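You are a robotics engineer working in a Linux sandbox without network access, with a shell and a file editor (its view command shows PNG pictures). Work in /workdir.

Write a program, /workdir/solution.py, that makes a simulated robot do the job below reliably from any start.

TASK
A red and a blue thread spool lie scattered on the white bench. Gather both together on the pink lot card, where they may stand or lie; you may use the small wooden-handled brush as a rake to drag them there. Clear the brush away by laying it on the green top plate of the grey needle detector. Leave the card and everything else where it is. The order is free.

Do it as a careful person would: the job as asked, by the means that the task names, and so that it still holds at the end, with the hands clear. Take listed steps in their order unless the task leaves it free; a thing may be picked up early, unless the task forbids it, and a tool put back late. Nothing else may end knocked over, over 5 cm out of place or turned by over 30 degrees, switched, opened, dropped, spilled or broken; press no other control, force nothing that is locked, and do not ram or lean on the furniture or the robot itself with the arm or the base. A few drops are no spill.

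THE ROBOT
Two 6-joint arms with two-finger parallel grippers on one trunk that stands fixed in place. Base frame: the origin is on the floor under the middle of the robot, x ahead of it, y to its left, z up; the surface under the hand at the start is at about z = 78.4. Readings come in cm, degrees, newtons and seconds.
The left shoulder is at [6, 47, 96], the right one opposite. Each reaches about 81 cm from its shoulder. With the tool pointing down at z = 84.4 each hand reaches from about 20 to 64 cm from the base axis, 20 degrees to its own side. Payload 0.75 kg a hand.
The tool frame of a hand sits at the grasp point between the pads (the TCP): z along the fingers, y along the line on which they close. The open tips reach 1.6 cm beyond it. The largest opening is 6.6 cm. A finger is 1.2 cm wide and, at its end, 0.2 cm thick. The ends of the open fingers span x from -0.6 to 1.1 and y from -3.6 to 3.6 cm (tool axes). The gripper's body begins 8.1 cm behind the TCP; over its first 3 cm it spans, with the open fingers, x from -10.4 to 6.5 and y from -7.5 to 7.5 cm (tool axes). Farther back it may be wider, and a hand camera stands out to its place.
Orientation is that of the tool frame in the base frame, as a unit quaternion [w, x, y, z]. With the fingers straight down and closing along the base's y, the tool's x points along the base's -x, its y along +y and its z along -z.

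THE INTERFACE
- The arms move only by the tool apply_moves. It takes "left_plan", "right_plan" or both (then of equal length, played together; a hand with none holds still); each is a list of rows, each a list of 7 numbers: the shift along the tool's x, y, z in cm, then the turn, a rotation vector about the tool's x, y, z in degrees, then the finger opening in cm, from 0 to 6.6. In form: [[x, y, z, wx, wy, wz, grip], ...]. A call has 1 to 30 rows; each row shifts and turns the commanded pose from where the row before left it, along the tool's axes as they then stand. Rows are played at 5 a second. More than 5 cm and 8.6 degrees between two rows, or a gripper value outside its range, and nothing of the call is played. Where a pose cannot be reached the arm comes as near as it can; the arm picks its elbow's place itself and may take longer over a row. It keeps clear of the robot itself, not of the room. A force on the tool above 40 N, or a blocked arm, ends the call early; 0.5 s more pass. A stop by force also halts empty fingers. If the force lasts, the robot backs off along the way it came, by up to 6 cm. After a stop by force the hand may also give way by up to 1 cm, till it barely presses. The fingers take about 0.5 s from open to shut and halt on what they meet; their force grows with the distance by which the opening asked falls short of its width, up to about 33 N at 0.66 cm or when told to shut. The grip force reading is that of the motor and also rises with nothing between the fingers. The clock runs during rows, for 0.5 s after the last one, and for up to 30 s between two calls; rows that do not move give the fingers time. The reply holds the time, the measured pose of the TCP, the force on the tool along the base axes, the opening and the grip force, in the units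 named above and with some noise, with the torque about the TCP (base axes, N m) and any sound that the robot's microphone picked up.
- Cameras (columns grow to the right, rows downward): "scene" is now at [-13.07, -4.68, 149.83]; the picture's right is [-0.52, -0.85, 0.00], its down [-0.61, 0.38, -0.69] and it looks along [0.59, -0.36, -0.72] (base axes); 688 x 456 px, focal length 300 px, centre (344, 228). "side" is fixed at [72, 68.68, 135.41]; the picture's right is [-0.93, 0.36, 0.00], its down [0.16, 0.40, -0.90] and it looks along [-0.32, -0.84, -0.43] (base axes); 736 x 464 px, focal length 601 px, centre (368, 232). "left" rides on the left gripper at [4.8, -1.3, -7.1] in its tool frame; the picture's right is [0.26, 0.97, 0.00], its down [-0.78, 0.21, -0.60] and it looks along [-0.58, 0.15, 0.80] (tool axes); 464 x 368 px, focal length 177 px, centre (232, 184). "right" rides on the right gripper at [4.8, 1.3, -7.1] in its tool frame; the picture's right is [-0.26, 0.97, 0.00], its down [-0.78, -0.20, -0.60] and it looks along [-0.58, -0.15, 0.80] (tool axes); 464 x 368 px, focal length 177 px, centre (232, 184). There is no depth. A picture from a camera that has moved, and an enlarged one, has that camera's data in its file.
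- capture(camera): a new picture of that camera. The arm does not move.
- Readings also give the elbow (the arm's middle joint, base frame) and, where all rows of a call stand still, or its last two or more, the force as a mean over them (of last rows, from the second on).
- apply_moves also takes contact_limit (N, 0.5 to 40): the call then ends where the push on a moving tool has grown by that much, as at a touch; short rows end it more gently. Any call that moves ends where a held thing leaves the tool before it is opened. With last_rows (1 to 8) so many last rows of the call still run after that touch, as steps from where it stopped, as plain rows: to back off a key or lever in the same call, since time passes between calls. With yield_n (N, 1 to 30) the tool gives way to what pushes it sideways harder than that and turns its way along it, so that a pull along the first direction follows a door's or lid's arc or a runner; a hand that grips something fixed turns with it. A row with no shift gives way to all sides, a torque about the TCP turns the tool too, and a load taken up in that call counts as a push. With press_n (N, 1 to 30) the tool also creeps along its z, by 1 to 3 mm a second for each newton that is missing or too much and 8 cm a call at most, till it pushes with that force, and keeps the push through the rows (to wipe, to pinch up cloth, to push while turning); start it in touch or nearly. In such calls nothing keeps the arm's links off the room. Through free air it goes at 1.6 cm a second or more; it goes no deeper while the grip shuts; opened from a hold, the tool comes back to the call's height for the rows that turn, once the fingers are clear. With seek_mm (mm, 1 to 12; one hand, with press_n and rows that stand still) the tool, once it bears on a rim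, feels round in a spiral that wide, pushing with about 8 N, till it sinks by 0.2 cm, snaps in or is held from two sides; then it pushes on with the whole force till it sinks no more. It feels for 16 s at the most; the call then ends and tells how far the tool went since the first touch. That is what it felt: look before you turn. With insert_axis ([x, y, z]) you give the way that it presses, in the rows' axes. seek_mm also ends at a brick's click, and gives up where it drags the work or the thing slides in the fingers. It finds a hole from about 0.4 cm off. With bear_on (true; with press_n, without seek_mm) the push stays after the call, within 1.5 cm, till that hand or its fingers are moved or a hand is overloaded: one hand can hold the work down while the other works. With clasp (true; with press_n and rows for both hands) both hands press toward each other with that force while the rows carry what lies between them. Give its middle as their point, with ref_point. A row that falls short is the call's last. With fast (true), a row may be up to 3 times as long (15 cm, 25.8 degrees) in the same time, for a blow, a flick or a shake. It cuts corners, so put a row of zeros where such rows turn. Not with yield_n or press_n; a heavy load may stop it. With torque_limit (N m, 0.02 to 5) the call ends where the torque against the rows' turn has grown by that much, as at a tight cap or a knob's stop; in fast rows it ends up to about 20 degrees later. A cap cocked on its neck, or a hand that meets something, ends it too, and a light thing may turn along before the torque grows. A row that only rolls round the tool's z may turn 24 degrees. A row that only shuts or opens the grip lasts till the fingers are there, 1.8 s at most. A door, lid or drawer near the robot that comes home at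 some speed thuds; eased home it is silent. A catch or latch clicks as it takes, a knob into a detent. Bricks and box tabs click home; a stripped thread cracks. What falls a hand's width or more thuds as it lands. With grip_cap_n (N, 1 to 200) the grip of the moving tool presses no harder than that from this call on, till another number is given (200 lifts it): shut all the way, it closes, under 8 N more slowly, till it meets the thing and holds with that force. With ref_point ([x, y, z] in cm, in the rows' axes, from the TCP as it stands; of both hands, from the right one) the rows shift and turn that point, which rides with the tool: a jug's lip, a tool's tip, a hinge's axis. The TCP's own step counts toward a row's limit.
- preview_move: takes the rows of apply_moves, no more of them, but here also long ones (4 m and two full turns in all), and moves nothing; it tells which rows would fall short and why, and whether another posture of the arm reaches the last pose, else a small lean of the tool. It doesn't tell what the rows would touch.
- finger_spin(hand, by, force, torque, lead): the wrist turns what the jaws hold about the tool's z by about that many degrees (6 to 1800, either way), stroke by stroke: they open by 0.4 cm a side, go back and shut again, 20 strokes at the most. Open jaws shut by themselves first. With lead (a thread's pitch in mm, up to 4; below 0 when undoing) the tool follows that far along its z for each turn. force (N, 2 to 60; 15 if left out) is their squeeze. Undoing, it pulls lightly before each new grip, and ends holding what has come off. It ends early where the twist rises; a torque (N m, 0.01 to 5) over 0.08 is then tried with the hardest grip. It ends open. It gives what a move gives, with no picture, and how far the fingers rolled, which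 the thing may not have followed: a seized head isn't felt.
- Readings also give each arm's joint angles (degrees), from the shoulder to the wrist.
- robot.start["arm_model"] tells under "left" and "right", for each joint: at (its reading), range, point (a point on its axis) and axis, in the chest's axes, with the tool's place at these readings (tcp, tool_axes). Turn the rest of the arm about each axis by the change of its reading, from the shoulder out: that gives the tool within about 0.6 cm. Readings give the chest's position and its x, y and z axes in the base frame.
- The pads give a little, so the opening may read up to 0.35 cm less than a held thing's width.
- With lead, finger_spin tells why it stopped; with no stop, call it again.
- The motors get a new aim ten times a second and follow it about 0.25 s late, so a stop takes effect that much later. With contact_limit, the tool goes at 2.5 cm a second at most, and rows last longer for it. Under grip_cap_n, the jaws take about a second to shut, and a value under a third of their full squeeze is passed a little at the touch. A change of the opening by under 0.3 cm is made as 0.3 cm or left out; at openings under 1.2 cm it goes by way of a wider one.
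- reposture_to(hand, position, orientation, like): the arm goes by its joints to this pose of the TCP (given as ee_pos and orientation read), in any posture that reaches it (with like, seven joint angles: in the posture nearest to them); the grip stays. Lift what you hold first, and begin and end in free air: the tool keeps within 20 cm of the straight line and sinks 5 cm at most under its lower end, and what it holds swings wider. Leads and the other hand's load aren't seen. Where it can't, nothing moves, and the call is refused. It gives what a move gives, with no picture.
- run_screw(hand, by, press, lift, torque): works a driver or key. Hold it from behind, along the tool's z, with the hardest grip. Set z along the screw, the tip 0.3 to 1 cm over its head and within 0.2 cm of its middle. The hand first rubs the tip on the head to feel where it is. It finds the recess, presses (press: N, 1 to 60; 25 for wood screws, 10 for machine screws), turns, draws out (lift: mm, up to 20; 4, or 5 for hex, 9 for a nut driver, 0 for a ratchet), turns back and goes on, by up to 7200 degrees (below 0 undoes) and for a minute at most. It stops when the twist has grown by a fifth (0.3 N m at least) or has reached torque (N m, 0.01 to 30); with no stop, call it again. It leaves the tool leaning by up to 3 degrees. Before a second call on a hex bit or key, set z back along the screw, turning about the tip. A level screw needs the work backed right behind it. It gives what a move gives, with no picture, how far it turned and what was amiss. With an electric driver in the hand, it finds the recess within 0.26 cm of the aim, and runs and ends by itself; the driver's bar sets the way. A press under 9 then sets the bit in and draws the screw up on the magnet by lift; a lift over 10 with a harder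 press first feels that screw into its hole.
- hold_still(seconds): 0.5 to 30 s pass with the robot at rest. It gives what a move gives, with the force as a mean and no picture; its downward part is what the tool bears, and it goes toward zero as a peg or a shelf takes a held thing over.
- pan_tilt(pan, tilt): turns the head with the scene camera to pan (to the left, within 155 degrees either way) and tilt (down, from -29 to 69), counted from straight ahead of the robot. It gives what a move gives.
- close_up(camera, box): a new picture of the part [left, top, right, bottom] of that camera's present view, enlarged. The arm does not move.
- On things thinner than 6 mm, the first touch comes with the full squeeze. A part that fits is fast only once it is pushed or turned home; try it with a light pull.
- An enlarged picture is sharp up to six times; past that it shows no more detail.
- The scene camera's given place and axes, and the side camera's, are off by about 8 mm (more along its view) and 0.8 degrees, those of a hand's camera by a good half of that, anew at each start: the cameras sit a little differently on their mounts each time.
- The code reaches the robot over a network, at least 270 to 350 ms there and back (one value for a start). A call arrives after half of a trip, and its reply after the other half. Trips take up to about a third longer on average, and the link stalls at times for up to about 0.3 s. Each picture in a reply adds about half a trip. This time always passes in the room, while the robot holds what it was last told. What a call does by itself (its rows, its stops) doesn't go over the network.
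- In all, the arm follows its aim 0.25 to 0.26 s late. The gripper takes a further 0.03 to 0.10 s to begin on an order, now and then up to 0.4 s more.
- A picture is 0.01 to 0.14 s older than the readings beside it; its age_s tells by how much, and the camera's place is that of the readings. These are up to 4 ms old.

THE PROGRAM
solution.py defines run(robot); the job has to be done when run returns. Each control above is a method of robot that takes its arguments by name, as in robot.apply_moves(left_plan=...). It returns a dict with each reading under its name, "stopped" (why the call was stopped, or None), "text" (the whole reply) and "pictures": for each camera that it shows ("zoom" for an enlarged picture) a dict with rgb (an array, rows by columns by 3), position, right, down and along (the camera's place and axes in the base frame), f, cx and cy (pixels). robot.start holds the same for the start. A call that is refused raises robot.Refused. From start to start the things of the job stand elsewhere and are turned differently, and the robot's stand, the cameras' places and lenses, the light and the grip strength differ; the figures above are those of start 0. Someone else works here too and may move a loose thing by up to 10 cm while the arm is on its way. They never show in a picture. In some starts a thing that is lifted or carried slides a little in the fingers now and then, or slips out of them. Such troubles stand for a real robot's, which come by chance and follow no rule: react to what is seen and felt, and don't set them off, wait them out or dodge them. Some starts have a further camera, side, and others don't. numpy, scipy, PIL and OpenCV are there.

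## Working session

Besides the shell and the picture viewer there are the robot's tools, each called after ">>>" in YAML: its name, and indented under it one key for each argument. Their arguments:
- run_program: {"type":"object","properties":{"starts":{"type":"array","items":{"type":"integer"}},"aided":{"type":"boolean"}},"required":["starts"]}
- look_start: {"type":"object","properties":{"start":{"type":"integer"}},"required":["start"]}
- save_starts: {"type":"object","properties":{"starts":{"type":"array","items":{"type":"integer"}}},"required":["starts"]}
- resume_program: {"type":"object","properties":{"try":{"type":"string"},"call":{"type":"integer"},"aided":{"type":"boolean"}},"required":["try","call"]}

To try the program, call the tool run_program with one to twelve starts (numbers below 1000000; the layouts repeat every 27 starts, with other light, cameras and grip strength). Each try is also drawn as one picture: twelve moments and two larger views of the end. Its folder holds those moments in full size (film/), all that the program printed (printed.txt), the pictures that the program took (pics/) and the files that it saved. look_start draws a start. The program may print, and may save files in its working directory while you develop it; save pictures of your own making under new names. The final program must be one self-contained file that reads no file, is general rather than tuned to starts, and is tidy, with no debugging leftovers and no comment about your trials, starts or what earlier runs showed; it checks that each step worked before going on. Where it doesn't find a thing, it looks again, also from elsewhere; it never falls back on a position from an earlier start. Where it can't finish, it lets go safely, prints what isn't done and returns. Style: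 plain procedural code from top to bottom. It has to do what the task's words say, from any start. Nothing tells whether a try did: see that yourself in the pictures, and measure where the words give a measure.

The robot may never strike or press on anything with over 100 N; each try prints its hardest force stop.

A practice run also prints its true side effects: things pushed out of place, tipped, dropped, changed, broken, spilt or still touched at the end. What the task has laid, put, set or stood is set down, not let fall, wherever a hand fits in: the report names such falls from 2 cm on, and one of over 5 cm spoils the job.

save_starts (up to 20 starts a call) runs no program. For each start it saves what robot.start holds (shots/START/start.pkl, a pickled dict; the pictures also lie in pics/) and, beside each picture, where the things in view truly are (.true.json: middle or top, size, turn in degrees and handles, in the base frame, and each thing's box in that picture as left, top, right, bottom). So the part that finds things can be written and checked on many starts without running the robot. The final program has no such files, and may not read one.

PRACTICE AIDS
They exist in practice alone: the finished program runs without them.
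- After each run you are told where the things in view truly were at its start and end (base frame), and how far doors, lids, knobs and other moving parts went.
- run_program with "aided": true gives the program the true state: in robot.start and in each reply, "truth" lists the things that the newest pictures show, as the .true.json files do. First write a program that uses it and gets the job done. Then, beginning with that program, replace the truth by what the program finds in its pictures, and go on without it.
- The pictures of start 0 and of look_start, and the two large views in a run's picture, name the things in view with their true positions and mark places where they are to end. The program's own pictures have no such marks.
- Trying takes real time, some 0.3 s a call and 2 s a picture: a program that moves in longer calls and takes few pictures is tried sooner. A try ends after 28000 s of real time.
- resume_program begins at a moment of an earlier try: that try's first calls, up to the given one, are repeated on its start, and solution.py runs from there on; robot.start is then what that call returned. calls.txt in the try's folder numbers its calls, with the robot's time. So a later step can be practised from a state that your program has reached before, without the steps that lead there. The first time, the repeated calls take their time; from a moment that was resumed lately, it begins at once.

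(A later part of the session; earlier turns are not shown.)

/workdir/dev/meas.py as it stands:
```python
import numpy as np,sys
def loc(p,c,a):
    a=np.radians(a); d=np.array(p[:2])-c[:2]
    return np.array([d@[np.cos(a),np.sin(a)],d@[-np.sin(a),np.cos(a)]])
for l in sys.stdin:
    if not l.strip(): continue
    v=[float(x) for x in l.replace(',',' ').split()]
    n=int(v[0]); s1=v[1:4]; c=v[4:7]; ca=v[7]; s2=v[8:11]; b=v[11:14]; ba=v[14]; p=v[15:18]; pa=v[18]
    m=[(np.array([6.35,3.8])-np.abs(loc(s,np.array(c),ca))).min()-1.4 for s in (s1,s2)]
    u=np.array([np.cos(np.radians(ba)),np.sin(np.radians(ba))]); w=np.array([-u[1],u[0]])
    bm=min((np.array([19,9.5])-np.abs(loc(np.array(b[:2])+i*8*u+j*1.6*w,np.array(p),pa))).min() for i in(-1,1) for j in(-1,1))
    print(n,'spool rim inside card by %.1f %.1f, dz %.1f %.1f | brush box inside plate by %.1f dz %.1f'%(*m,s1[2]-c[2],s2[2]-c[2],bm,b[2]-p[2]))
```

View /workdir/runs/020_start142/film.png

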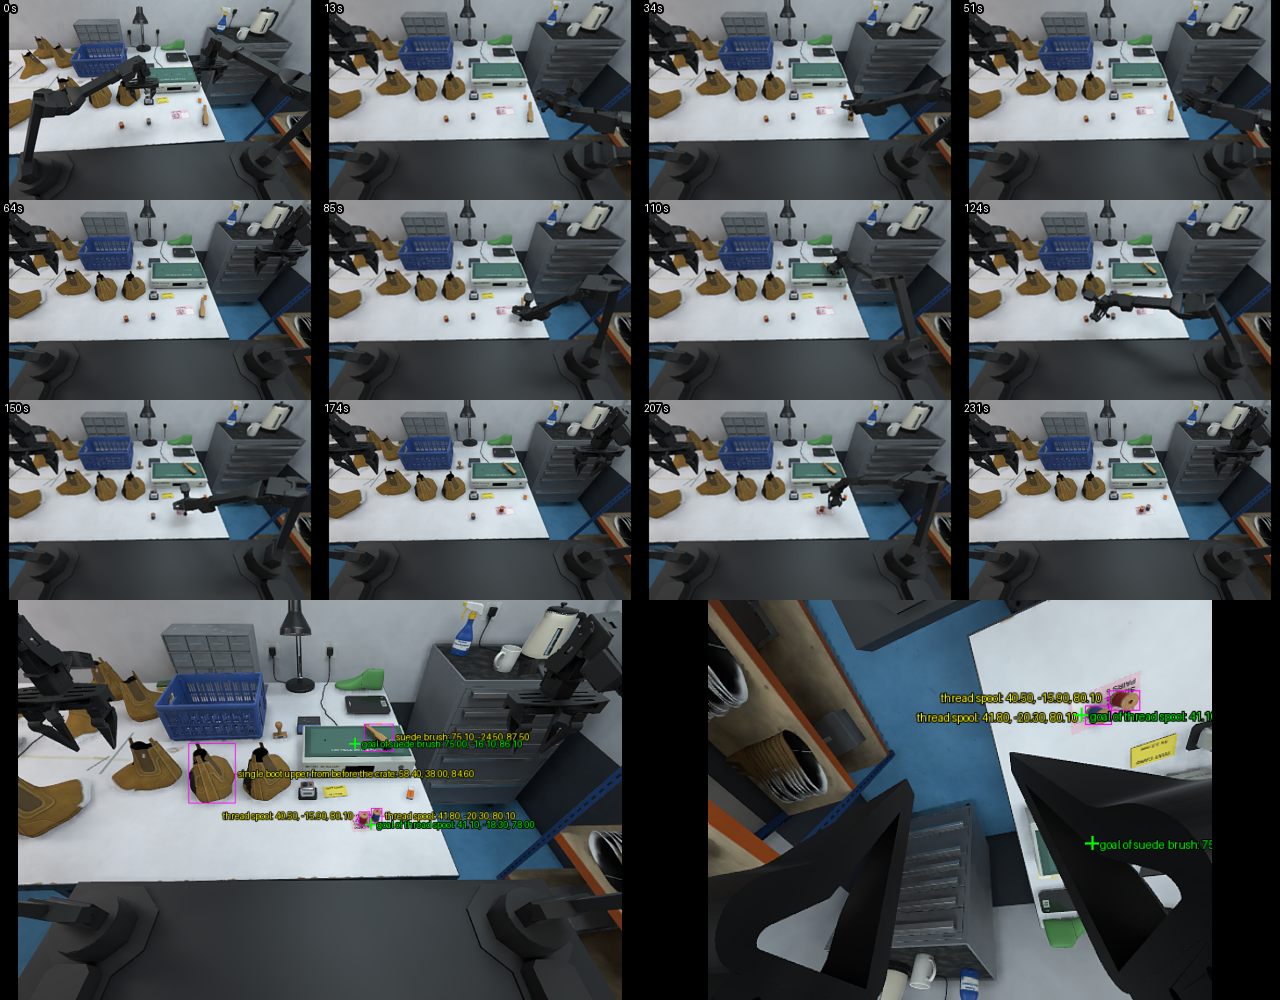

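>>> run_program:
  starts: [143,144,145,146,147,148,149,150]

```text
start 143: the program ran to its end; ended at 172 s after 123 calls; force stops 0; side effects: none; picture: runs/021_start143/film.png
truly, at the start (base frame, cm): thread spool middle [50.0, 5.3, 80.8], turned -175.0 degrees; lot card top [40.1, -0.8, 78.7], turned 63.0 degrees; thread spool middle [28.3, 16.6, 80.8], turned -132.0 degrees; suede brush middle [30.2, -18.1, 80.0], turned -92.0 degrees; detector plate top [74.9, -12.8, 86.8], turned -93.0 degrees; detector power key middle [61.3, -28.1, 83.6], slid to -0.0 (shut 0.0, open 0.2); eraser middle [54.6, -33.3, 79.2], turned -25.0 degrees; lot card middle [40.1, -0.8, 78.6], turned 66.0 degrees; detector test card middle [58.5, -6.1, 78.9], turned -89.0 degrees; top boot upper from the right pile of two middle [57.9, 90.8, 86.2]; zero key middle [58.2, 2.8, 83.7], slid to -0.0 (shut 0.0, open 0.5); bottom boot upper from the right pile of two middle [58.0, 90.8, 85.3]; count key middle [58.4, 4.8, 83.7], slid to -0.0 (shut 0.0, open 0.5); tally counter middle [58.3, 4.0, 81.0], turned -95.0 degrees; needle detector middle [74.1, -12.7, 82.7], turned -93.0 degrees
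truly, at the end (base frame, cm): thread spool middle [38.9, -3.0, 80.8], turned 146.0 degrees; lot card top [40.1, -0.8, 78.7], turned 63.0 degrees; thread spool middle [40.8, 1.3, 80.8], turned -121.0 degrees; suede brush middle [73.7, -22.5, 88.2], turned -139.0 degrees; detector plate top [74.9, -12.8, 86.8], turned -93.0 degrees
truly, parts that move: detector power key slides from 0 (shut) to 2 (open) mm: -0 at the start, -0 to -0 on the way, -0 at the end; zero key slides from 0 (shut) to 5 (open) mm: -0 at the start, -0 to -0 on the way, -0 at the end; count key slides from 0 (shut) to 5 (open) mm: -0 at the start, -0 to -0 on the way, -0 at the end
Moving the brush onto the plate with the right hand.
Moving the red spool onto the card with the left hand.
Moving the blue spool onto the card with the left hand.
Done: both spools are on the card and the brush lies on the plate.

start 144: the program ran to its end; ended at 196 s after 149 calls; force stops 0; side effects: none; picture: runs/021_start144/film.png
truly, at the start (base frame, cm): thread spool middle [47.5, 70.4, 79.3], turned 45.0 degrees; lot card top [35.6, 44.4, 77.2], turned -131.0 degrees; thread spool middle [24.9, 62.4, 79.3], turned -120.0 degrees; suede brush middle [37.4, 26.0, 78.6], turned 10.0 degrees; detector plate top [79.4, 31.5, 85.3], turned -86.0 degrees; lot card middle [35.6, 44.4, 77.2], turned -128.0 degrees; zero key middle [57.0, 48.0, 82.3], slid to -0.0 (shut 0.0, open 0.5); count key middle [56.8, 49.9, 82.3], slid to -0.0 (shut 0.0, open 0.5); eraser middle [58.8, 11.7, 77.8], turned -16.0 degrees; tally counter middle [56.9, 49.1, 79.6], turned -86.0 degrees; detector test card middle [58.5, 39.2, 77.4], turned -80.0 degrees; detector power key middle [67.7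, 14.8, 82.1], slid to -0.0 (shut 0.0, open 0.2)
truly, at the end (base frame, cm): thread spool middle [33.9, 42.2, 79.4], turned 22.0 degrees; lot card top [35.6, 44.4, 77.2], turned -131.0 degrees; thread spool middle [37.2, 46.4, 79.4], turned -160.0 degrees; suede brush middle [78.4, 40.1, 86.8], turned 161.0 degrees; detector plate top [79.4, 31.5, 85.3], turned -86.0 degrees; lot card middle [35.6, 44.4, 77.2], turned -128.0 degrees; zero key middle [57.0, 48.0, 82.3], slid to -0.0 (shut 0.0, open 0.5); count key middle [56.8, 49.9, 82.3], slid to -0.0 (shut 0.0, open 0.5); tied bundle of ten uppers middle [45.1, -84.4, 99.4], turned 3.0 degrees
truly, parts that move: zero key slides from 0 (shut) to 5 (open) mm: -0 at the start, -0 to -0 on the way, -0 at the end; count key slides from 0 (shut) to 5 (open) mm: -0 at the start, -0 to -0 on the way, -0 at the end; detector power key slides from 0 (shut) to 2 (open) mm: -0 at the start, -0 to -0 on the way, -0 at the end
Moving the brush onto the plate with the left hand.
Moving the red spool onto the card with the left hand.
Moving the blue spool onto the card with the left hand.
The blue spool is not where it was seen.
Moving the blue spool onto the card with the left hand.
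Done: both spools are on the card and the brush lies on the plate.

start 145: the program ran to its end; ended at 226 s after 170 calls; force stops 0; side effects: none; picture: runs/021_start145/film.png
truly, at the start (base frame, cm): thread spool middle [37.9, 72.2, 80.2], turned -167.0 degrees; lot card top [32.4, 33.7, 78.1], turned -104.0 degrees; thread spool middle [35.7, 60.5, 80.2], turned 155.0 degrees; suede brush middle [45.8, 16.7, 79.5], turned 80.0 degrees; detector plate top [81.0, 33.2, 86.2], turned -84.0 degrees; lot card middle [32.4, 33.7, 78.1], turned -101.0 degrees; zero key middle [57.9, 48.6, 83.2], slid to -0.0 (shut 0.0, open 0.5); count key middle [57.6, 50.6, 83.2], slid to -0.0 (shut 0.0, open 0.5); eraser middle [61.3, 12.5, 78.7], turned -14.0 degrees; tally counter middle [57.7, 49.8, 80.5], turned -84.0 degrees; detector test card middle [59.8, 40.0, 78.3], turned -78.0 degrees
truly, at the end (base frame, cm): thread spool middle [32.6, 32.9, 79.6], turned -12.0 degrees; lot card top [33.3, 33.7, 78.1], turned -103.0 degrees; thread spool middle [34.3, 36.6, 80.3], turned 99.0 degrees; suede brush middle [79.1, 44.3, 87.7], turned 180.0 degrees; detector plate top [81.0, 33.2, 86.2], turned -84.0 degrees; lot card middle [33.3, 33.7, 78.1], turned -100.0 degrees; zero key middle [57.9, 48.6, 83.2], slid to -0.0 (shut 0.0, open 0.5); count key middle [57.6, 50.6, 83.2], slid to -0.0 (shut 0.0, open 0.5)
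truly, parts that move: zero key slides from 0 (shut) to 5 (open) mm: -0 at the start, -0 to -0 on the way, -0 at the end; count key slides from 0 (shut) to 5 (open) mm: -0 at the start, -0 to -0 on the way, -0 at the end; detector power key slides from 0 (shut) to 2 (open) mm: -0 at the start, -0 to -0 on the way, -0 at the end
Moving the brush onto the plate with the left hand.
Moving the red spool onto the card with the left hand.
Moving the blue spool onto the card with the left hand.
Moving the red spool onto the card with the left hand.
Done: both spools are on the card and the brush lies on the plate.

start 146: the program ran to its end; ended at 187 s after 139 calls; force stops 0; side effects: none; picture: runs/021_start146/film.png
truly, at the start (base frame, cm): thread spool middle [51.4, 22.1, 79.5], turned -10.0 degrees; lot card top [37.2, -0.2, 77.4], turned -2.0 degrees; thread spool middle [35.6, 7.5, 79.5], turned 94.0 degrees; suede brush middle [41.4, -35.8, 78.7], turned -34.0 degrees; detector plate top [77.6, -20.3, 85.5], turned -95.0 degrees; top boot upper from the right pile of two middle [58.0, 87.4, 84.9]; lot card middle [37.2, -0.2, 77.4], turned 1.0 degrees; bottom boot upper from the right pile of two middle [58.1, 87.3, 84.0]; zero key middle [58.0, -0.6, 82.5], slid to -0.0 (shut 0.0, open 0.5); count key middle [58.2, 1.3, 82.5], slid to -0.0 (shut 0.0, open 0.5); leather offcut middle [48.8, 96.6, 77.4], turned -105.0 degrees; detector test card middle [58.2, -9.5, 77.6], turned -89.0 degrees; eraser middle [54.3, -36.8, 77.9], turned -25.0 degrees
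truly, at the end (base frame, cm): thread spool middle [39.5, 0.4, 79.5], turned -42.0 degrees; lot card top [37.2, -0.2, 77.4], turned -2.0 degrees; thread spool middle [34.8, -0.3, 79.5], turned 87.0 degrees; suede brush middle [75.5, -33.6, 86.9], turned -167.0 degrees; detector plate top [77.6, -20.3, 85.5], turned -95.0 degrees
truly, parts that move: zero key slides from 0 (shut) to 5 (open) mm: -0 at the start, -0 to -0 on the way, -0 at the end; count key slides from 0 (shut) to 5 (open) mm: -0 at the start, -0 to -0 on the way, -0 at the end; detector power key slides from 0 (shut) to 2 (open) mm: -0 at the start, -0 to -0 on the way, -0 at the end
Moving the brush onto the plate with the right hand.
Moving the red spool onto the card with the right hand.
The red spool is not where it was seen.
Moving the red spool onto the card with the left hand.
Moving the blue spool onto the card with the left hand.
Done: both spools are on the card and the brush lies on the plate.

start 147: the program ran to its end; ended at 180 s after 127 calls; force stops 0; side effects: none; picture: runs/021_start147/film.png
truly, at the start (base frame, cm): thread spool middle [46.0, 14.4, 80.5], turned 118.0 degrees; lot card top [31.5, -8.2, 78.4], turned 161.0 degrees; thread spool middle [37.3, 1.9, 80.5], turned -95.0 degrees; suede brush middle [47.5, -29.6, 79.8], turned 149.0 degrees; detector plate top [74.9, -20.5, 86.5], turned -92.0 degrees; lot card middle [31.5, -8.2, 78.4], turned 164.0 degrees; count key middle [54.2, -0.1, 83.5], slid to -0.0 (shut 0.0, open 0.5); zero key middle [54.1, -2.1, 83.5], slid to -0.0 (shut 0.0, open 0.5); tally counter middle [54.1, -0.9, 80.8], turned -92.0 degrees; detector test card middle [54.9, -11.0, 78.6], turned -86.0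 degrees; single boot upper from beside the counter middle [60.7, 14.5, 85.0]; eraser middle [52.6, -38.4, 78.9], turned -22.0 degrees; detector power key middle [61.7, -36.2, 83.3], slid to -0.0 (shut 0.0, open 0.2); needle detector middle [74.1, -20.5, 82.5], turned -92.0 degrees; single boot upper from before the crate middle [60.7, 34.3, 85.0]
truly, at the end (base frame, cm): thread spool middle [33.1, -8.8, 80.6], turned 139.0 degrees; lot card top [31.5, -8.2, 78.4], turned 161.0 degrees; thread spool middle [28.8, -7.6, 80.6], turned -95.0 degrees; suede brush middle [74.6, -30.0, 88.0], turned -140.0 degrees; detector plate top [74.9, -20.5, 86.5], turned -92.0 degrees; eraser middle [52.6, -38.4, 78.9], turned -22.0 degrees
truly, parts that move: count key slides from 0 (shut) to 5 (open) mm: -0 at the start, -0 to -0 on the way, -0 at the end; zero key slides from 0 (shut) to 5 (open) mm: -0 at the start, -0 to -0 on the way, -0 at the end; detector power key slides from 0 (shut) to 2 (open) mm: -0 at the start, -0 to -0 on the way, -0 at the end
Moving the brush onto the plate with the right hand.
Moving the red spool onto the card with the right hand.
Moving the blue spool onto the card with the left hand.
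Done: both spools are on the card and the brush lies on the plate.

start 148: the program ran to its end; ended at 260 s after 190 calls; force stops 0; side effects: none; picture: runs/021_start148/film.png
truly, at the start (base frame, cm): thread spool middle [46.6, 56.8, 80.8], turned -78.0 degrees; lot card top [43.4, 33.7, 78.7], turned -16.0 degrees; thread spool middle [23.6, 52.7, 80.8], turned -46.0 degrees; suede brush middle [31.9, 11.8, 80.0], turned 156.0 degrees; detector plate top [77.9, 25.2, 86.8], turned -83.0 degrees; count key middle [54.5, 42.4, 83.7], slid to -0.0 (shut 0.0, open 0.5); zero key middle [54.7, 40.5, 83.7], slid to -0.0 (shut 0.0, open 0.5); lot card middle [43.4, 33.7, 78.6], turned -13.0 degrees; tally counter middle [54.6, 41.6, 81.0], turned -83.0 degrees; single boot upper from beside the counter middle [58.9, 57.8, 85.3]; detector test card middle [56.7, 31.8, 78.9], turned -77.0 degrees; tied bundle of ten uppers middle [49.4, -92.3, 100.9], turned 6.0 degrees
truly, at the end (base frame, cm): thread spool middle [45.2, 32.8, 80.8], turned -38.0 degrees; lot card top [43.4, 33.7, 78.7], turned -16.0 degrees; thread spool middle [40.4, 34.0, 80.8], turned 144.0 degrees; suede brush middle [76.8, 31.2, 88.2], turned 150.0 degrees; detector plate top [77.9, 25.2, 86.8], turned -83.0 degrees; count key middle [54.5, 42.4, 83.7], slid to -0.0 (shut 0.0, open 0.5); zero key middle [54.7, 40.5, 83.7], slid to -0.0 (shut 0.0, open 0.5); lot card middle [43.4, 33.7, 78.6], turned -13.0 degrees; tally counter middle [54.6, 41.6, 81.0], turned -83.0 degrees
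truly, parts that move: count key slides from 0 (shut) to 5 (open) mm: -0 at the start, -0 to -0 on the way, -0 at the end; zero key slides from 0 (shut) to 5 (open) mm: -0 at the start, -0 to -0 on the way, -0 at the end; detector power key slides from 0 (shut) to 2 (open) mm: -0 at the start, -0 to -0 on the way, -0 at the end
Moving the brush onto the plate with the left hand.
Moving the red spool onto the card with the left hand.
The red spool is not where it was seen.
Moving the brush onto the plate with the left hand.
The brush is not where it was seen.
Moving the brush onto the plate with the left hand.
Moving the red spool onto the card with the left hand.
Moving the blue spool onto the card with the left hand.
Done: both spools are on the card and the brush lies on the plate.

start 149: the program ran to its end; ended at 228 s after 166 calls; force stops 0; side effects: none; picture: runs/021_start149/film.png
truly, at the start (base frame, cm): thread spool middle [51.3, 5.7, 80.6], turned 41.0 degrees; lot card top [33.3, -12.6, 78.6], turned 60.0 degrees; thread spool middle [30.3, 9.6, 80.6], turned 97.0 degrees; suede brush middle [37.8, -30.9, 79.9], turned 45.0 degrees; detector plate top [78.6, -29.1, 86.6], turned -95.0 degrees; lot card middle [33.3, -12.6, 78.5], turned 63.0 degrees; count key middle [59.1, -7.5, 83.6], slid to -0.0 (shut 0.0, open 0.5); zero key middle [59.0, -9.5, 83.6], slid to -0.0 (shut 0.0, open 0.5); tally counter middle [59.1, -8.3, 80.9], turned -95.0 degrees; single boot upper from beside the counter middle [66.6, 6.6, 85.1]; detector test card middle [59.2, -18.4, 78.7], turned -89.0 degrees; single boot upper from before the crate middle [67.8, 26.4, 85.1]
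truly, at the end (base frame, cm): thread spool middle [34.9, -9.8, 80.7], turned -30.0 degrees; lot card top [33.3, -12.6, 78.6], turned 60.0 degrees; thread spool middle [32.3, -14.3, 80.7], turned 77.0 degrees; suede brush middle [77.8, -39.3, 88.1], turned -159.0 degrees; detector plate top [78.6, -29.1, 86.6], turned -95.0 degrees
truly, parts that move: count key slides from 0 (shut) to 5 (open) mm: -0 at the start, -0 to -0 on the way, -0 at the end; zero key slides from 0 (shut) to 5 (open) mm: -0 at the start, -0 to -0 on the way, -0 at the end; detector power key slides from 0 (shut) to 2 (open) mm: -0 at the start, -0 to -0 on the way, -0 at the end
Moving the brush onto the bench with the right hand.
Moving the brush onto the plate with the right hand.
Moving the red spool onto the card with the right hand.
Moving the blue spool onto the card with the left hand.
Done: both spools are on the card and the brush lies on the plate.

start 150: the program ran to its end; ended at 191 s after 144 calls; force stops 0; side effects: none; picture: runs/021_start150/film.png
truly, at the start (base frame, cm): thread spool middle [53.3, 16.7, 79.9], turned 156.0 degrees; lot card top [46.3, -4.3, 77.8], turned 174.0 degrees; thread spool middle [36.2, -2.8, 79.9], turned -35.0 degrees; suede brush middle [36.4, -26.5, 79.2], turned -124.0 degrees; detector plate top [79.3, -27.1, 85.9], turned -95.0 degrees; top boot upper from the right pile of two middle [60.1, 80.7, 85.3]; leather offcut middle [45.6, 88.5, 77.9], turned -105.0 degrees; bottom boot upper from the right pile of two middle [60.2, 80.7, 84.4]; lot card middle [46.3, -4.3, 77.8], turned 177.0 degrees; count key middle [59.9, -5.3, 82.9], slid to -0.0 (shut 0.0, open 0.5); detector test card middle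 [59.9, -16.2, 78.0], turned -89.0 degrees; tally counter middle [59.9, -6.1, 80.2], turned -95.0 degrees; top boot upper from the left pile of two middle [58.9, 100.5, 85.3]; bottom boot upper from the left pile of two middle [59.1, 100.5, 84.4]
truly, at the end (base frame, cm): thread spool middle [47.3, -4.4, 80.0], turned 175.0 degrees; lot card top [46.3, -4.3, 77.8], turned 174.0 degrees; thread spool middle [43.1, -3.6, 80.0], turned -37.0 degrees; suede brush middle [79.5, -40.7, 87.4], turned -180.0 degrees; detector plate top [79.3, -27.1, 85.9], turned -95.0 degrees
truly, parts that move: count key slides from 0 (shut) to 5 (open) mm: -0 at the start, -0 to -0 on the way, -0 at the end; detector power key slides from 0 (shut) to 2 (open) mm: -0 at the start, -0 to -0 on the way, -0 at the end; zero key slides from 0 (shut) to 5 (open) mm: -0 at the start, -0 to -0 on the way, -0 at the end
Moving the brush onto the plate with the right hand.
Moving the red spool onto the card with the right hand.
Moving the blue spool onto the card with the left hand.
The blue spool is not where it was seen.
Moving the blue spool onto the card with the left hand.
Done: both spools are on the card and the brush lies on the plate.
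```

>>> run_program:
  starts: [151,152,153,154,155,156,157]

```text
start 151: the program ran to its end; ended at 184 s after 142 calls; force stops 0; side effects: none; picture: runs/022_start151/film.png
truly, at the start (base frame, cm): thread spool middle [43.1, 70.6, 80.9], turned -23.0 degrees; lot card top [45.0, 43.9, 78.8], turned 67.0 degrees; thread spool middle [33.9, 48.9, 80.9], turned 49.0 degrees; suede brush middle [43.0, 17.2, 80.2], turned 75.0 degrees; detector plate top [78.1, 26.7, 86.9], turned -80.0 degrees; eraser middle [59.1, 9.1, 79.4], turned -14.0 degrees; lot card middle [45.0, 43.9, 78.8], turned 70.0 degrees; zero key middle [55.8, 45.3, 83.9], slid to -0.0 (shut 0.0, open 0.5); count key middle [55.6, 47.3, 83.9], slid to -0.0 (shut 0.0, open 0.5); detector power key middle [68.2, 8.8, 83.7], slid to -0.0 (shut 0.0, open 0.2); tally counter middle [55.7, 46.5, 81.2], turned -84.0 degrees
truly, at the end (base frame, cm): thread spool middle [43.9, 41.6, 81.0], turned -11.0 degrees; lot card top [45.1, 43.9, 78.8], turned 67.0 degrees; thread spool middle [45.7, 46.9, 81.0], turned 48.0 degrees; suede brush middle [75.3, 35.5, 88.4], turned 145.0 degrees; detector plate top [78.1, 26.7, 86.9], turned -80.0 degrees; lot card middle [45.1, 43.9, 78.8], turned 70.0 degrees; zero key middle [55.8, 45.3, 83.9], slid to -0.0 (shut 0.0, open 0.5); count key middle [55.6, 47.3, 83.9], slid to -0.0 (shut 0.0, open 0.5); tally counter middle [55.7, 46.5, 81.2], turned -84.0 degrees
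truly, parts that move: zero key slides from 0 (shut) to 5 (open) mm: -0 at the start, -0 to -0 on the way, -0 at the end; count key slides from 0 (shut) to 5 (open) mm: -0 at the start, -0 to -0 on the way, -0 at the end; detector power key slides from 0 (shut) to 2 (open) mm: -0 at the start, -0 to -0 on the way, -0 at the end
Moving the brush onto the plate with the left hand.
Moving the red spool onto the card with the left hand.
Moving the blue spool onto the card with the left hand.
The blue spool is not where it was seen.
Moving the blue spool onto the card with the left hand.
Done: both spools are on the card and the brush lies on the plate.

start 152: the program ran to its end; ended at 199 s after 151 calls; force stops 0; side effects: none; picture: runs/022_start152/film.png
truly, at the start (base frame, cm): thread spool middle [44.4, 71.3, 80.8], turned -13.0 degrees; lot card top [36.7, 57.1, 78.7], turned -32.0 degrees; thread spool middle [22.7, 63.3, 80.8], turned -122.0 degrees; suede brush middle [46.3, 27.4, 80.1], turned -115.0 degrees; detector plate top [79.0, 38.0, 86.8], turned -81.0 degrees; zero key middle [54.9, 56.2, 83.8], slid to -0.0 (shut 0.0, open 0.5); lot card middle [36.7, 57.1, 78.7], turned -29.0 degrees; count key middle [54.7, 58.1, 83.8], slid to -0.0 (shut 0.0, open 0.5); tally counter middle [54.8, 57.4, 81.1], turned -83.0 degrees; detector test card middle [57.0, 47.5, 78.9], turned -77.0 degrees; eraser middle [58.7, 20.1, 79.2], turned -13.0 degrees; single boot upper from beside the counter middle [59.1, 73.5, 85.3]
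truly, at the end (base frame, cm): thread spool middle [37.6, 56.7, 80.9], turned -101.0 degrees; lot card top [36.7, 57.1, 78.7], turned -32.0 degrees; thread spool middle [34.4, 58.4, 80.9], turned -151.0 degrees; suede brush middle [79.2, 48.0, 88.3], turned 171.0 degrees; detector plate top [79.0, 38.0, 86.8], turned -81.0 degrees; tied bundle of ten uppers middle [50.1, -76.6, 100.9], turned 6.0 degrees; lot card middle [36.7, 57.1, 78.7], turned -29.0 degrees; zero key middle [54.9, 56.2, 83.8], slid to -0.0 (shut 0.0, open 0.5); count key middle [54.7, 58.1, 83.8], slid to -0.0 (shut 0.0, open 0.5)
truly, parts that move: zero key slides from 0 (shut) to 5 (open) mm: -0 at the start, -0 to -0 on the way, -0 at the end; count key slides from 0 (shut) to 5 (open) mm: -0 at the start, -0 to -0 on the way, -0 at the end; detector power key slides from 0 (shut) to 2 (open) mm: -0 at the start, -0 to -0 on the way, -0 at the end
Moving the brush onto the plate with the left hand.
Moving the red spool onto the card with the left hand.
The red spool is not where it was seen.
Moving the red spool onto the card with the left hand.
Moving the blue spool onto the card with the left hand.
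Done: both spools are on the card and the brush lies on the plate.

start 153: the program ran to its end; ended at 175 s after 135 calls; force stops 0; side effects: none; picture: runs/022_start153/film.png
truly, at the start (base frame, cm): thread spool middle [46.0, 60.5, 79.2], turned 44.0 degrees; lot card top [35.2, 25.0, 77.1], turned -96.0 degrees; thread spool middle [24.5, 59.0, 79.2], turned -179.0 degrees; suede brush middle [35.4, 14.5, 78.5], turned -172.0 degrees; detector plate top [78.9, 25.5, 85.2], turned -82.0 degrees; lot card middle [35.2, 25.0, 77.1], turned -93.0 degrees; count key middle [56.9, 47.2, 82.2], slid to -0.0 (shut 0.0, open 0.5); tied bundle of ten uppers middle [52.8, -87.6, 99.3], turned 7.0 degrees; tally counter middle [57.0, 46.4, 79.5], turned -83.0 degrees; detector test card middle [59.2, 36.6, 77.3], turned -77.0 degrees
truly, at the end (base frame, cm): thread spool middle [35.3, 27.4, 79.3], turned 14.0 degrees; lot card top [35.2, 25.0, 77.1], turned -96.0 degrees; thread spool middle [35.2, 22.4, 79.3], turned 141.0 degrees; suede brush middle [75.0, 34.3, 86.7], turned 140.0 degrees; detector plate top [78.9, 25.5, 85.2], turned -82.0 degrees; lot card middle [35.2, 25.0, 77.1], turned -93.0 degrees; count key middle [56.9, 47.2, 82.2], slid to -0.0 (shut 0.0, open 0.5)
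truly, parts that move: count key slides from 0 (shut) to 5 (open) mm: -0 at the start, -0 to -0 on the way, -0 at the end; zero key slides from 0 (shut) to 5 (open) mm: -0 at the start, -0 to -0 on the way, -0 at the end; detector power key slides from 0 (shut) to 2 (open) mm: -0 at the start, -0 to -0 on the way, -0 at the end
Moving the brush onto the plate with the left hand.
Moving the red spool onto the card with the left hand.
Moving the blue spool onto the card with the left hand.
Done: both spools are on the card and the brush lies on the plate.

start 154: the program ran to its end; ended at 172 s after 119 calls; force stops 0; side effects: none; picture: runs/022_start154/film.png
truly, at the start (base frame, cm): thread spool middle [35.0, 23.9, 79.3], turned 103.0 degrees; lot card top [43.3, -12.4, 77.2], turned -19.0 degrees; thread spool middle [40.1, -3.7, 79.3], turned -168.0 degrees; suede brush middle [36.1, -22.6, 78.6], turned 11.0 degrees; detector plate top [77.0, -22.3, 85.3], turned -97.0 degrees; lot card middle [43.3, -12.4, 77.2], turned -16.0 degrees; eraser middle [53.1, -38.0, 77.8], turned -27.0 degrees; detector test card middle [58.0, -10.9, 77.4], turned -91.0 degrees; zero key middle [58.0, -2.1, 82.3], slid to -0.0 (shut 0.0, open 0.5); detector power key middle [62.4, -36.6, 82.1], slid to -0.0 (shut 0.0, open 0.2); count key middle [58.3, -0.1, 82.3], slid to -0.0 (shut 0.0, open 0.5); tally counter middle [58.2, -0.9, 79.6], turned -97.0 degrees
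truly, at the end (base frame, cm): thread spool middle [40.1, -11.8, 79.4], turned 65.0 degrees; lot card top [43.3, -12.4, 77.2], turned -19.0 degrees; thread spool middle [45.7, -12.7, 79.4], turned -179.0 degrees; suede brush middle [73.3, -31.5, 86.8], turned -141.0 degrees; detector plate top [77.0, -22.3, 85.3], turned -97.0 degrees
truly, parts that move: zero key slides from 0 (shut) to 5 (open) mm: -0 at the start, -0 to -0 on the way, -0 at the end; detector power key slides from 0 (shut) to 2 (open) mm: -0 at the start, -0 to -0 on the way, -0 at the end; count key slides from 0 (shut) to 5 (open) mm: -0 at the start, -0 to -0 on the way, -0 at the end
Moving the brush onto the plate with the right hand.
Moving the red spool onto the card with the right hand.
Moving the blue spool onto the card with the left hand.
Done: both spools are on the card and the brush lies on the plate.

start 155: the program ran to its end; ended at 187 s after 132 calls; force stops 0; side effects: none; picture: runs/022_start155/film.png
truly, at the start (base frame, cm): thread spool middle [46.6, 1.4, 79.7], turned -168.0 degrees; lot card top [47.0, -25.1, 77.6], turned -66.0 degrees; thread spool middle [35.7, -13.7, 79.7], turned 172.0 degrees; suede brush middle [39.6, -54.5, 78.9], turned -86.0 degrees; detector plate top [79.2, -39.6, 85.6], turned -88.0 degrees; lot card middle [47.0, -25.1, 77.5], turned -63.0 degrees; count key middle [57.4, -20.5, 82.6], slid to -0.0 (shut 0.0, open 0.5); single boot upper from beside the counter middle [63.1, -5.5, 84.2]; zero key middle [57.4, -22.5, 82.6], slid to -0.0 (shut 0.0, open 0.5); single boot upper from before the crate middle [62.0, 14.3, 84.2]; tally counter middle [57.4, -21.3, 79.9], turned -88.0 degrees; detector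 test card middle [58.7, -31.2, 77.8], turned -82.0 degrees; eraser middle [58.0, -58.8, 78.1], turned -18.0 degrees
truly, at the end (base frame, cm): thread spool middle [48.5, -26.3, 79.7], turned 93.0 degrees; lot card top [47.0, -25.1, 77.6], turned -66.0 degrees; thread spool middle [45.1, -23.0, 79.7], turned 153.0 degrees; suede brush middle [80.0, -42.4, 87.1], turned -179.0 degrees; detector plate top [79.2, -39.6, 85.6], turned -88.0 degrees; top boot upper from the right pile of two middle [47.0, 64.9, 85.1]; bottom boot upper from the right pile of two middle [47.1, 64.9, 84.1]
truly, parts that move: count key slides from 0 (shut) to 5 (open) mm: -0 at the start, -0 to -0 on the way, -0 at the end; zero key slides from 0 (shut) to 5 (open) mm: -0 at the start, -0 to -0 on the way, -0 at the end; detector power key slides from 0 (shut) to 2 (open) mm: -0 at the start, -0 to -0 on the way, -0 at the end
Moving the brush onto the plate with the right hand.
Moving the red spool onto the card with the right hand.
Moving the blue spool onto the card with the right hand.
Done: both spools are on the card and the brush lies on the plate.

start 156: the program ran to its end; ended at 168 s after 118 calls; force stops 0; side effects: none; picture: runs/022_start156/film.png
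truly, at the start (base frame, cm): thread spool middle [43.6, 19.1, 79.5], turned -42.0 degrees; lot card top [39.2, -3.4, 77.4], turned 86.0 degrees; thread spool middle [29.5, 10.4, 79.5], turned -23.0 degrees; suede brush middle [41.8, -38.6, 78.8], turned -75.0 degrees; detector plate top [77.6, -18.7, 85.5], turned -88.0 degrees; lot card middle [39.2, -3.4, 77.4], turned 89.0 degrees; count key middle [55.7, 0.4, 82.5], slid to -0.0 (shut 0.0, open 0.5); zero key middle [55.7, -1.6, 82.5], slid to -0.0 (shut 0.0, open 0.5); tally counter middle [55.7, -0.4, 79.8], turned -88.0 degrees; single boot upper from beside the counter middle [61.4, 15.4, 84.0]; detector test card middle [57.0, -10.4, 77.6], turned -82.0 degrees; eraser middle [56.4, -37.9, 78.0], turned -18.0 degrees; detector power key middle [65.4, -35.1, 82.3], slid to -0.0 (shut 0.0, open 0.2); single boot upper from before the crate middle [60.2, 35.1, 84.0]
truly, at the end (base frame, cm): thread spool middle [39.0, -1.6, 79.6], turned -70.0 degrees; lot card top [39.2, -3.4, 77.4], turned 86.0 degrees; thread spool middle [39.1, -5.9, 79.6], turned -56.0 degrees; suede brush middle [76.5, -28.9, 87.0], turned -162.0 degrees; detector plate top [77.6, -18.7, 85.5], turned -88.0 degrees
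truly, parts that move: count key slides from 0 (shut) to 5 (open) mm: -0 at the start, -0 to -0 on the way, -0 at the end; zero key slides from 0 (shut) to 5 (open) mm: -0 at the start, -0 to -0 on the way, -0 at the end; detector power key slides from 0 (shut) to 2 (open) mm: -0 at the start, -0 to -0 on the way, -0 at the end
Moving the brush onto the plate with the right hand.
Moving the red spool onto the card with the right hand.
Moving the blue spool onto the card with the left hand.
Done: both spools are on the card and the brush lies on the plate.

start 157: the program ran to its end; ended at 174 s after 129 calls; force stops 0; side effects: none; picture: runs/022_start157/film.png
truly, at the start (base frame, cm): thread spool middle [58.2, -11.1, 80.6], turned -150.0 degrees; lot card top [48.2, -20.5, 78.5], turned 59.0 degrees; thread spool middle [68.2, -18.4, 80.6], turned -123.0 degrees; suede brush middle [52.7, -44.6, 79.9], turned -177.0 degrees; detector plate top [78.2, -57.4, 86.6], turned -130.0 degrees; eraser middle [49.6, -57.6, 79.0], turned -60.0 degrees; lot card middle [48.2, -20.5, 78.5], turned 62.0 degrees; detector power key middle [58.1, -61.5, 83.4], slid to -0.0 (shut 0.0, open 0.2)
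truly, at the end (base frame, cm): thread spool middle [47.4, -23.3, 80.7], turned -136.0 degrees; lot card top [48.3, -20.4, 78.5], turned 59.0 degrees; thread spool middle [49.8, -18.3, 80.7], turned -145.0 degrees; suede brush middle [75.0, -61.9, 88.1], turned -174.0 degrees; detector plate top [78.2, -57.4, 86.6], turned -130.0 degrees
truly, parts that move: detector power key slides from 0 (shut) to 2 (open) mm: -0 at the start, -0 to -0 on the way, -0 at the end; zero key slides from 0 (shut) to 5 (open) mm: -0 at the start, -0 to -0 on the way, -0 at the end; count key slides from 0 (shut) to 5 (open) mm: -0 at the start, -0 to -0 on the way, -0 at the end
Moving the brush onto the plate with the right hand.
Moving the red spool onto the card with the right hand.
Moving the blue spool onto the card with the right hand.
Done: both spools are on the card and the brush lies on the plate.
```

```bash
cd /workdir && python dev/meas.py <<'E'
143 38.9 -3.0 80.8 40.1 -0.8 78.7 63 40.8 1.3 80.8 73.7 -22.5 88.2 -139 74.9 -12.8 86.8 -93
144 33.9 42.2 79.4 35.6 44.4 77.2 -131 37.2 46.4 79.4 78.4 40.1 86.8 161 79.4 31.5 85.3 -86
145 32.6 32.9 79.6 33.3 33.7 78.1 -103 34.3 36.6 80.3 79.1 44.3 87.7 180 81.0 33.2 86.2 -84
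146 39.5 0.4 79.5 37.2 -0.2 77.4 -2 34.8 -0.3 79.5 75.5 -33.6 86.9 -167 77.6 -20.3 85.5 -95
147 33.1 -8.8 80.6 31.5 -8.2 78.4 161 28.8 -7.6 80.6 74.6 -30.0 88.0 -140 74.9 -20.5 86.5 -92
148 45.2 32.8 80.8 43.4 33.7 78.7 -16 40.4 34.0 80.8 76.8 31.2 88.2 150 77.9 25.2 86.8 -83
149 34.9 -9.8 80.7 33.3 -12.6 78.6 60 32.3 -14.3 80.7 77.8 -39.3 88.1 -159 78.6 -29.1 86.6 -95
150 47.3 -4.4 80.0 46.3 -4.3 77.8 174 43.1 -3.6 80.0 79.5 -40.7 87.4 -180 79.3 -27.1 85.9 -95
151 43.9 41.6 81.0 45.1 43.9 78.8 67 45.7 46.9 81.0 75.3 35.5 88.4 145 78.1 26.7 86.9 -80
152 37.6 56.7 80.9 36.7 57.1 78.7 -32 34.4 58.4 80.9 79.2 48.0 88.3 171 79.0 38.0 86.8 -81
153 35.3 27.4 79.3 35.2 25.0 77.1 -96 35.2 22.4 79.3 75.0 34.3 86.7 140 78.9 25.5 85.2 -82
154 40.1 -11.8 79.4 43.3 -12.4 77.2 -19 45.7 -12.7 79.4 73.3 -31.5 86.8 -141 77.0 -22.3 85.3 -97
155 48.5 -26.3 79.7 47.0 -25.1 77.6 -66 45.1 -23.0 79.7 80.0 -42.4 87.1 -179 79.2 -39.6 85.6 -88
156 39.0 -1.6 79.6 39.2 -3.4 77.4 86 39.1 -5.9 79.6 76.5 -28.9 87.0 -162 77.6 -18.7 85.5 -88
157 47.4 -23.3 80.7 48.3 -20.4 78.5 59 49.8 -18.3 80.7 75.0 -61.9 88.1 -174 78.2 -57.4 86.6 -130
E
cat runs/021_start145/calls.txt | cut -c1-110 | awk 'NR>40' | head -135 | awk '{printf "%s | ", $0} NR%2==0{print ""}' | cut -c1-200 | head -5; ls runs/021_start145/pics | tr '\n' ' '; echo;  ls runs/021_start148/pics | tr '\n' ' '; cat dev/mont.py
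```

```text
143 spool rim inside card by 2.3 2.1, dz 2.1 2.1 | brush box inside plate by 1.9 dz 1.4
144 spool rim inside card by 2.2 2.3, dz 2.2 2.2 | brush box inside plate by 1.1 dz 1.5
145 spool rim inside card by 1.9 1.9, dz 1.5 2.2 | brush box inside plate by 0.6 dz 1.5
146 spool rim inside card by 1.7 2.2, dz 2.1 2.1 | brush box inside plate by 0.5 dz 1.4
147 spool rim inside card by 2.4 2.1, dz 2.2 2.2 | brush box inside plate by 2.5 dz 1.5
148 spool rim inside card by 2.0 1.9, dz 2.1 2.1 | brush box inside plate by 1.8 dz 1.4
149 spool rim inside card by 1.7 2.4, dz 2.1 2.1 | brush box inside plate by 1.5 dz 1.5
150 spool rim inside card by 2.4 1.7, dz 2.2 2.2 | brush box inside plate by 0.0 dz 1.5
151 spool rim inside card by 2.2 1.8, dz 2.2 2.2 | brush box inside plate by 1.5 dz 1.5
152 spool rim inside card by 2.3 2.3, dz 2.2 2.2 | brush box inside plate by -0.4 dz 1.5
153 spool rim inside card by 2.2 2.1, dz 2.2 2.2 | brush box inside plate by 0.3 dz 1.5
154 spool rim inside card by 1.7 1.9, dz 2.2 2.2 | brush box inside plate by 0.2 dz 1.5
155 spool rim inside card by 1.5 1.5, dz 2.1 2.1 | brush box inside plate by 0.8 dz 1.5
156 spool rim inside card by 2.1 2.3, dz 2.2 2.2 | brush box inside plate by -0.1 dz 1.5
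157 spool rim inside card by 1.7 2.2, dz 2.2 2.2 | brush box inside plate by 2.4 dz 1.5
41 55.8 s close_up | 42 56.3 s close_up | 
43 56.9 s close_up | 44 57.4 s close_up | 
45 58.0 s close_up | 46 60.8 s reposture_to | 
47 62.2 s reposture_to | 48 63.6 s apply_moves | 
49 65.2 s apply_moves | 50 65.5 s close_up | 
000_left.json 000_left.png 000_right.json 000_right.png 000_scene.json 000_scene.png 000_side.json 000_side.png 001_left.json 001_left.png 003_right.json 003_right.png 005_scene.json 005_scene.png 006_zoom.json 006_zoom.png 008_scene.json 008_scene.png 009_zoom.json 009_zoom.png 010_zoom.json 010_zoom.png 011_zoom.json 011_zoom.png 012_zoom.json 012_zoom.png 013_zoom.json 013_zoom.png 019_zoom.json 019_zoom.png 022_zoom.json 022_zoom.png 024_zoom.json 024_zoom.png 047_scene.json 047_scene.png 048_zoom.json 048_zoom.png 049_zoom.json 049_zoom.png 050_zoom.json 050_zoom.png 051_zoom.json 051_zoom.png 052_zoom.json 052_zoom.png 058_zoom.json 058_zoom.png 061_zoom.json 061_zoom.png 063_zoom.json 063_zoom.png 065_zoom.json 065_zoom.png 074_zoom.json 074_zoom.png 096_scene.json 096_scene.png 097_zoom.json 097_zoom.png 098_zoom.json 098_zoom.png 099_zoom.json 099_zoom.png 100_zoom.json 100_zoom.png 101_zoom.json 101_zoom.png 107_zoom.json 107_zoom.png 109_zoom.json 109_zoom.png 112_zoom.json 112_zoom.png 114_zoom.json 114_zoom.png 124_zoom.json 124_zoom.png 147_scene.json 147_scene.png 148_zoom.json 148_zoom.png 149_zoom.json 149_zoom.png 150_zoom.json 150_zoom.png 151_zoom.json 151_zoom.png 152_zoom.json 152_zoom.png 158_zoom.json 158_zoom.png 160_zoom.json 160_zoom.png 162_zoom.json 162_zoom.png 164_zoom.json 164_zoom.png 171_zoom.json 171_zoom.png 191_scene.json 191_scene.png 192_zoom.json 192_zoom.png 193_zoom.json 193_zoom.png 194_zoom.json 194_zoom.png 195_zoom.json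 195_zoom.png 196_zoom.json 196_zoom.png 
000_left.json 000_left.png 000_right.json 000_right.png 000_scene.json 000_scene.png 000_side.json 000_side.png 001_left.json 001_left.png 003_right.json 003_right.png 005_right.json 005_right.png 006_scene.json 006_scene.png 007_zoom.json 007_zoom.png 009_scene.json 009_scene.png 010_zoom.json 010_zoom.png 011_zoom.json 011_zoom.png 012_zoom.json 012_zoom.png 013_zoom.json 013_zoom.png 014_zoom.json 014_zoom.png 020_zoom.json 020_zoom.png 023_zoom.json 023_zoom.png 025_zoom.json 025_zoom.png 052_scene.json 052_scene.png 053_zoom.json 053_zoom.png 054_zoom.json 054_zoom.png 055_zoom.json 055_zoom.png 056_zoom.json 056_zoom.png 057_zoom.json 057_zoom.png 063_zoom.json 063_zoom.png 069_scene.json 069_scene.png 070_zoom.json 070_zoom.png 071_zoom.json 071_zoom.png 072_zoom.json 072_zoom.png 073_zoom.json 073_zoom.png 074_zoom.json 074_zoom.png 080_zoom.json 080_zoom.png 084_scene.json 084_scene.png 085_zoom.json 085_zoom.png 086_zoom.json 086_zoom.png 087_zoom.json 087_zoom.png 088_zoom.json 088_zoom.png 089_zoom.json 089_zoom.png 095_zoom.json 095_zoom.png 098_zoom.json 098_zoom.png 100_zoom.json 100_zoom.png 121_scene.json 121_scene.png 122_zoom.json 122_zoom.png 123_zoom.json 123_zoom.png 124_zoom.json 124_zoom.png 125_zoom.json 125_zoom.png 126_zoom.json 126_zoom.png 132_zoom.json 132_zoom.png 134_zoom.json 134_zoom.png 137_zoom.json 137_zoom.png 139_zoom.json 139_zoom.png 149_zoom.json 149_zoom.png 169_scene.json 169_scene.png 170_zoom.json 170_zoom.png 171_zoom.json 171_zoom.png 172_zoom.json 172_zoom.png 173_zoom.json 173_zoom.png 174_zoom.json 174_zoom.png 180_zoom.json 180_zoom.png 182_zoom.json 182_zoom.png 184_zoom.json 184_zoom.png 186_zoom.json 186_zoom.png 196_zoom.json 196_zoom.png 214_scene.json 214_scene.png 215_zoom.json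 215_zoom.png 216_zoom.json 216_zoom.png 217_zoom.json 217_zoom.png 218_zoom.json 218_zoom.png 219_zoom.json 219_zoom.png import sys,cv2,numpy as np
out=sys.argv[1]; cols=int(sys.argv[2]); sc=float(sys.argv[3]); fs=sys.argv[4:]
ims=[]
for f in fs:
    im=cv2.imread(f); im=cv2.resize(im,None,fx=sc,fy=sc,interpolation=cv2.INTER_AREA if sc<1 else cv2.INTER_CUBIC)
    cv2.putText(im,'/'.join(f.split('/')[-3:]).replace('pics/',''),(3,14),0,0.5,(0,255,255),1); ims.append(im)
h=max(i.shape[0] for i in ims); w=max(i.shape[1] for i in ims)
rows=(len(ims)+cols-1)//cols
M=np.zeros((rows*h,cols*w,3),np.uint8)
for k,i in enumerate(ims): M[k//cols*h:k//cols*h+i.shape[0],k%cols*w:k%cols*w+i.shape[1]]=i
cv2.imwrite(out,M)
```

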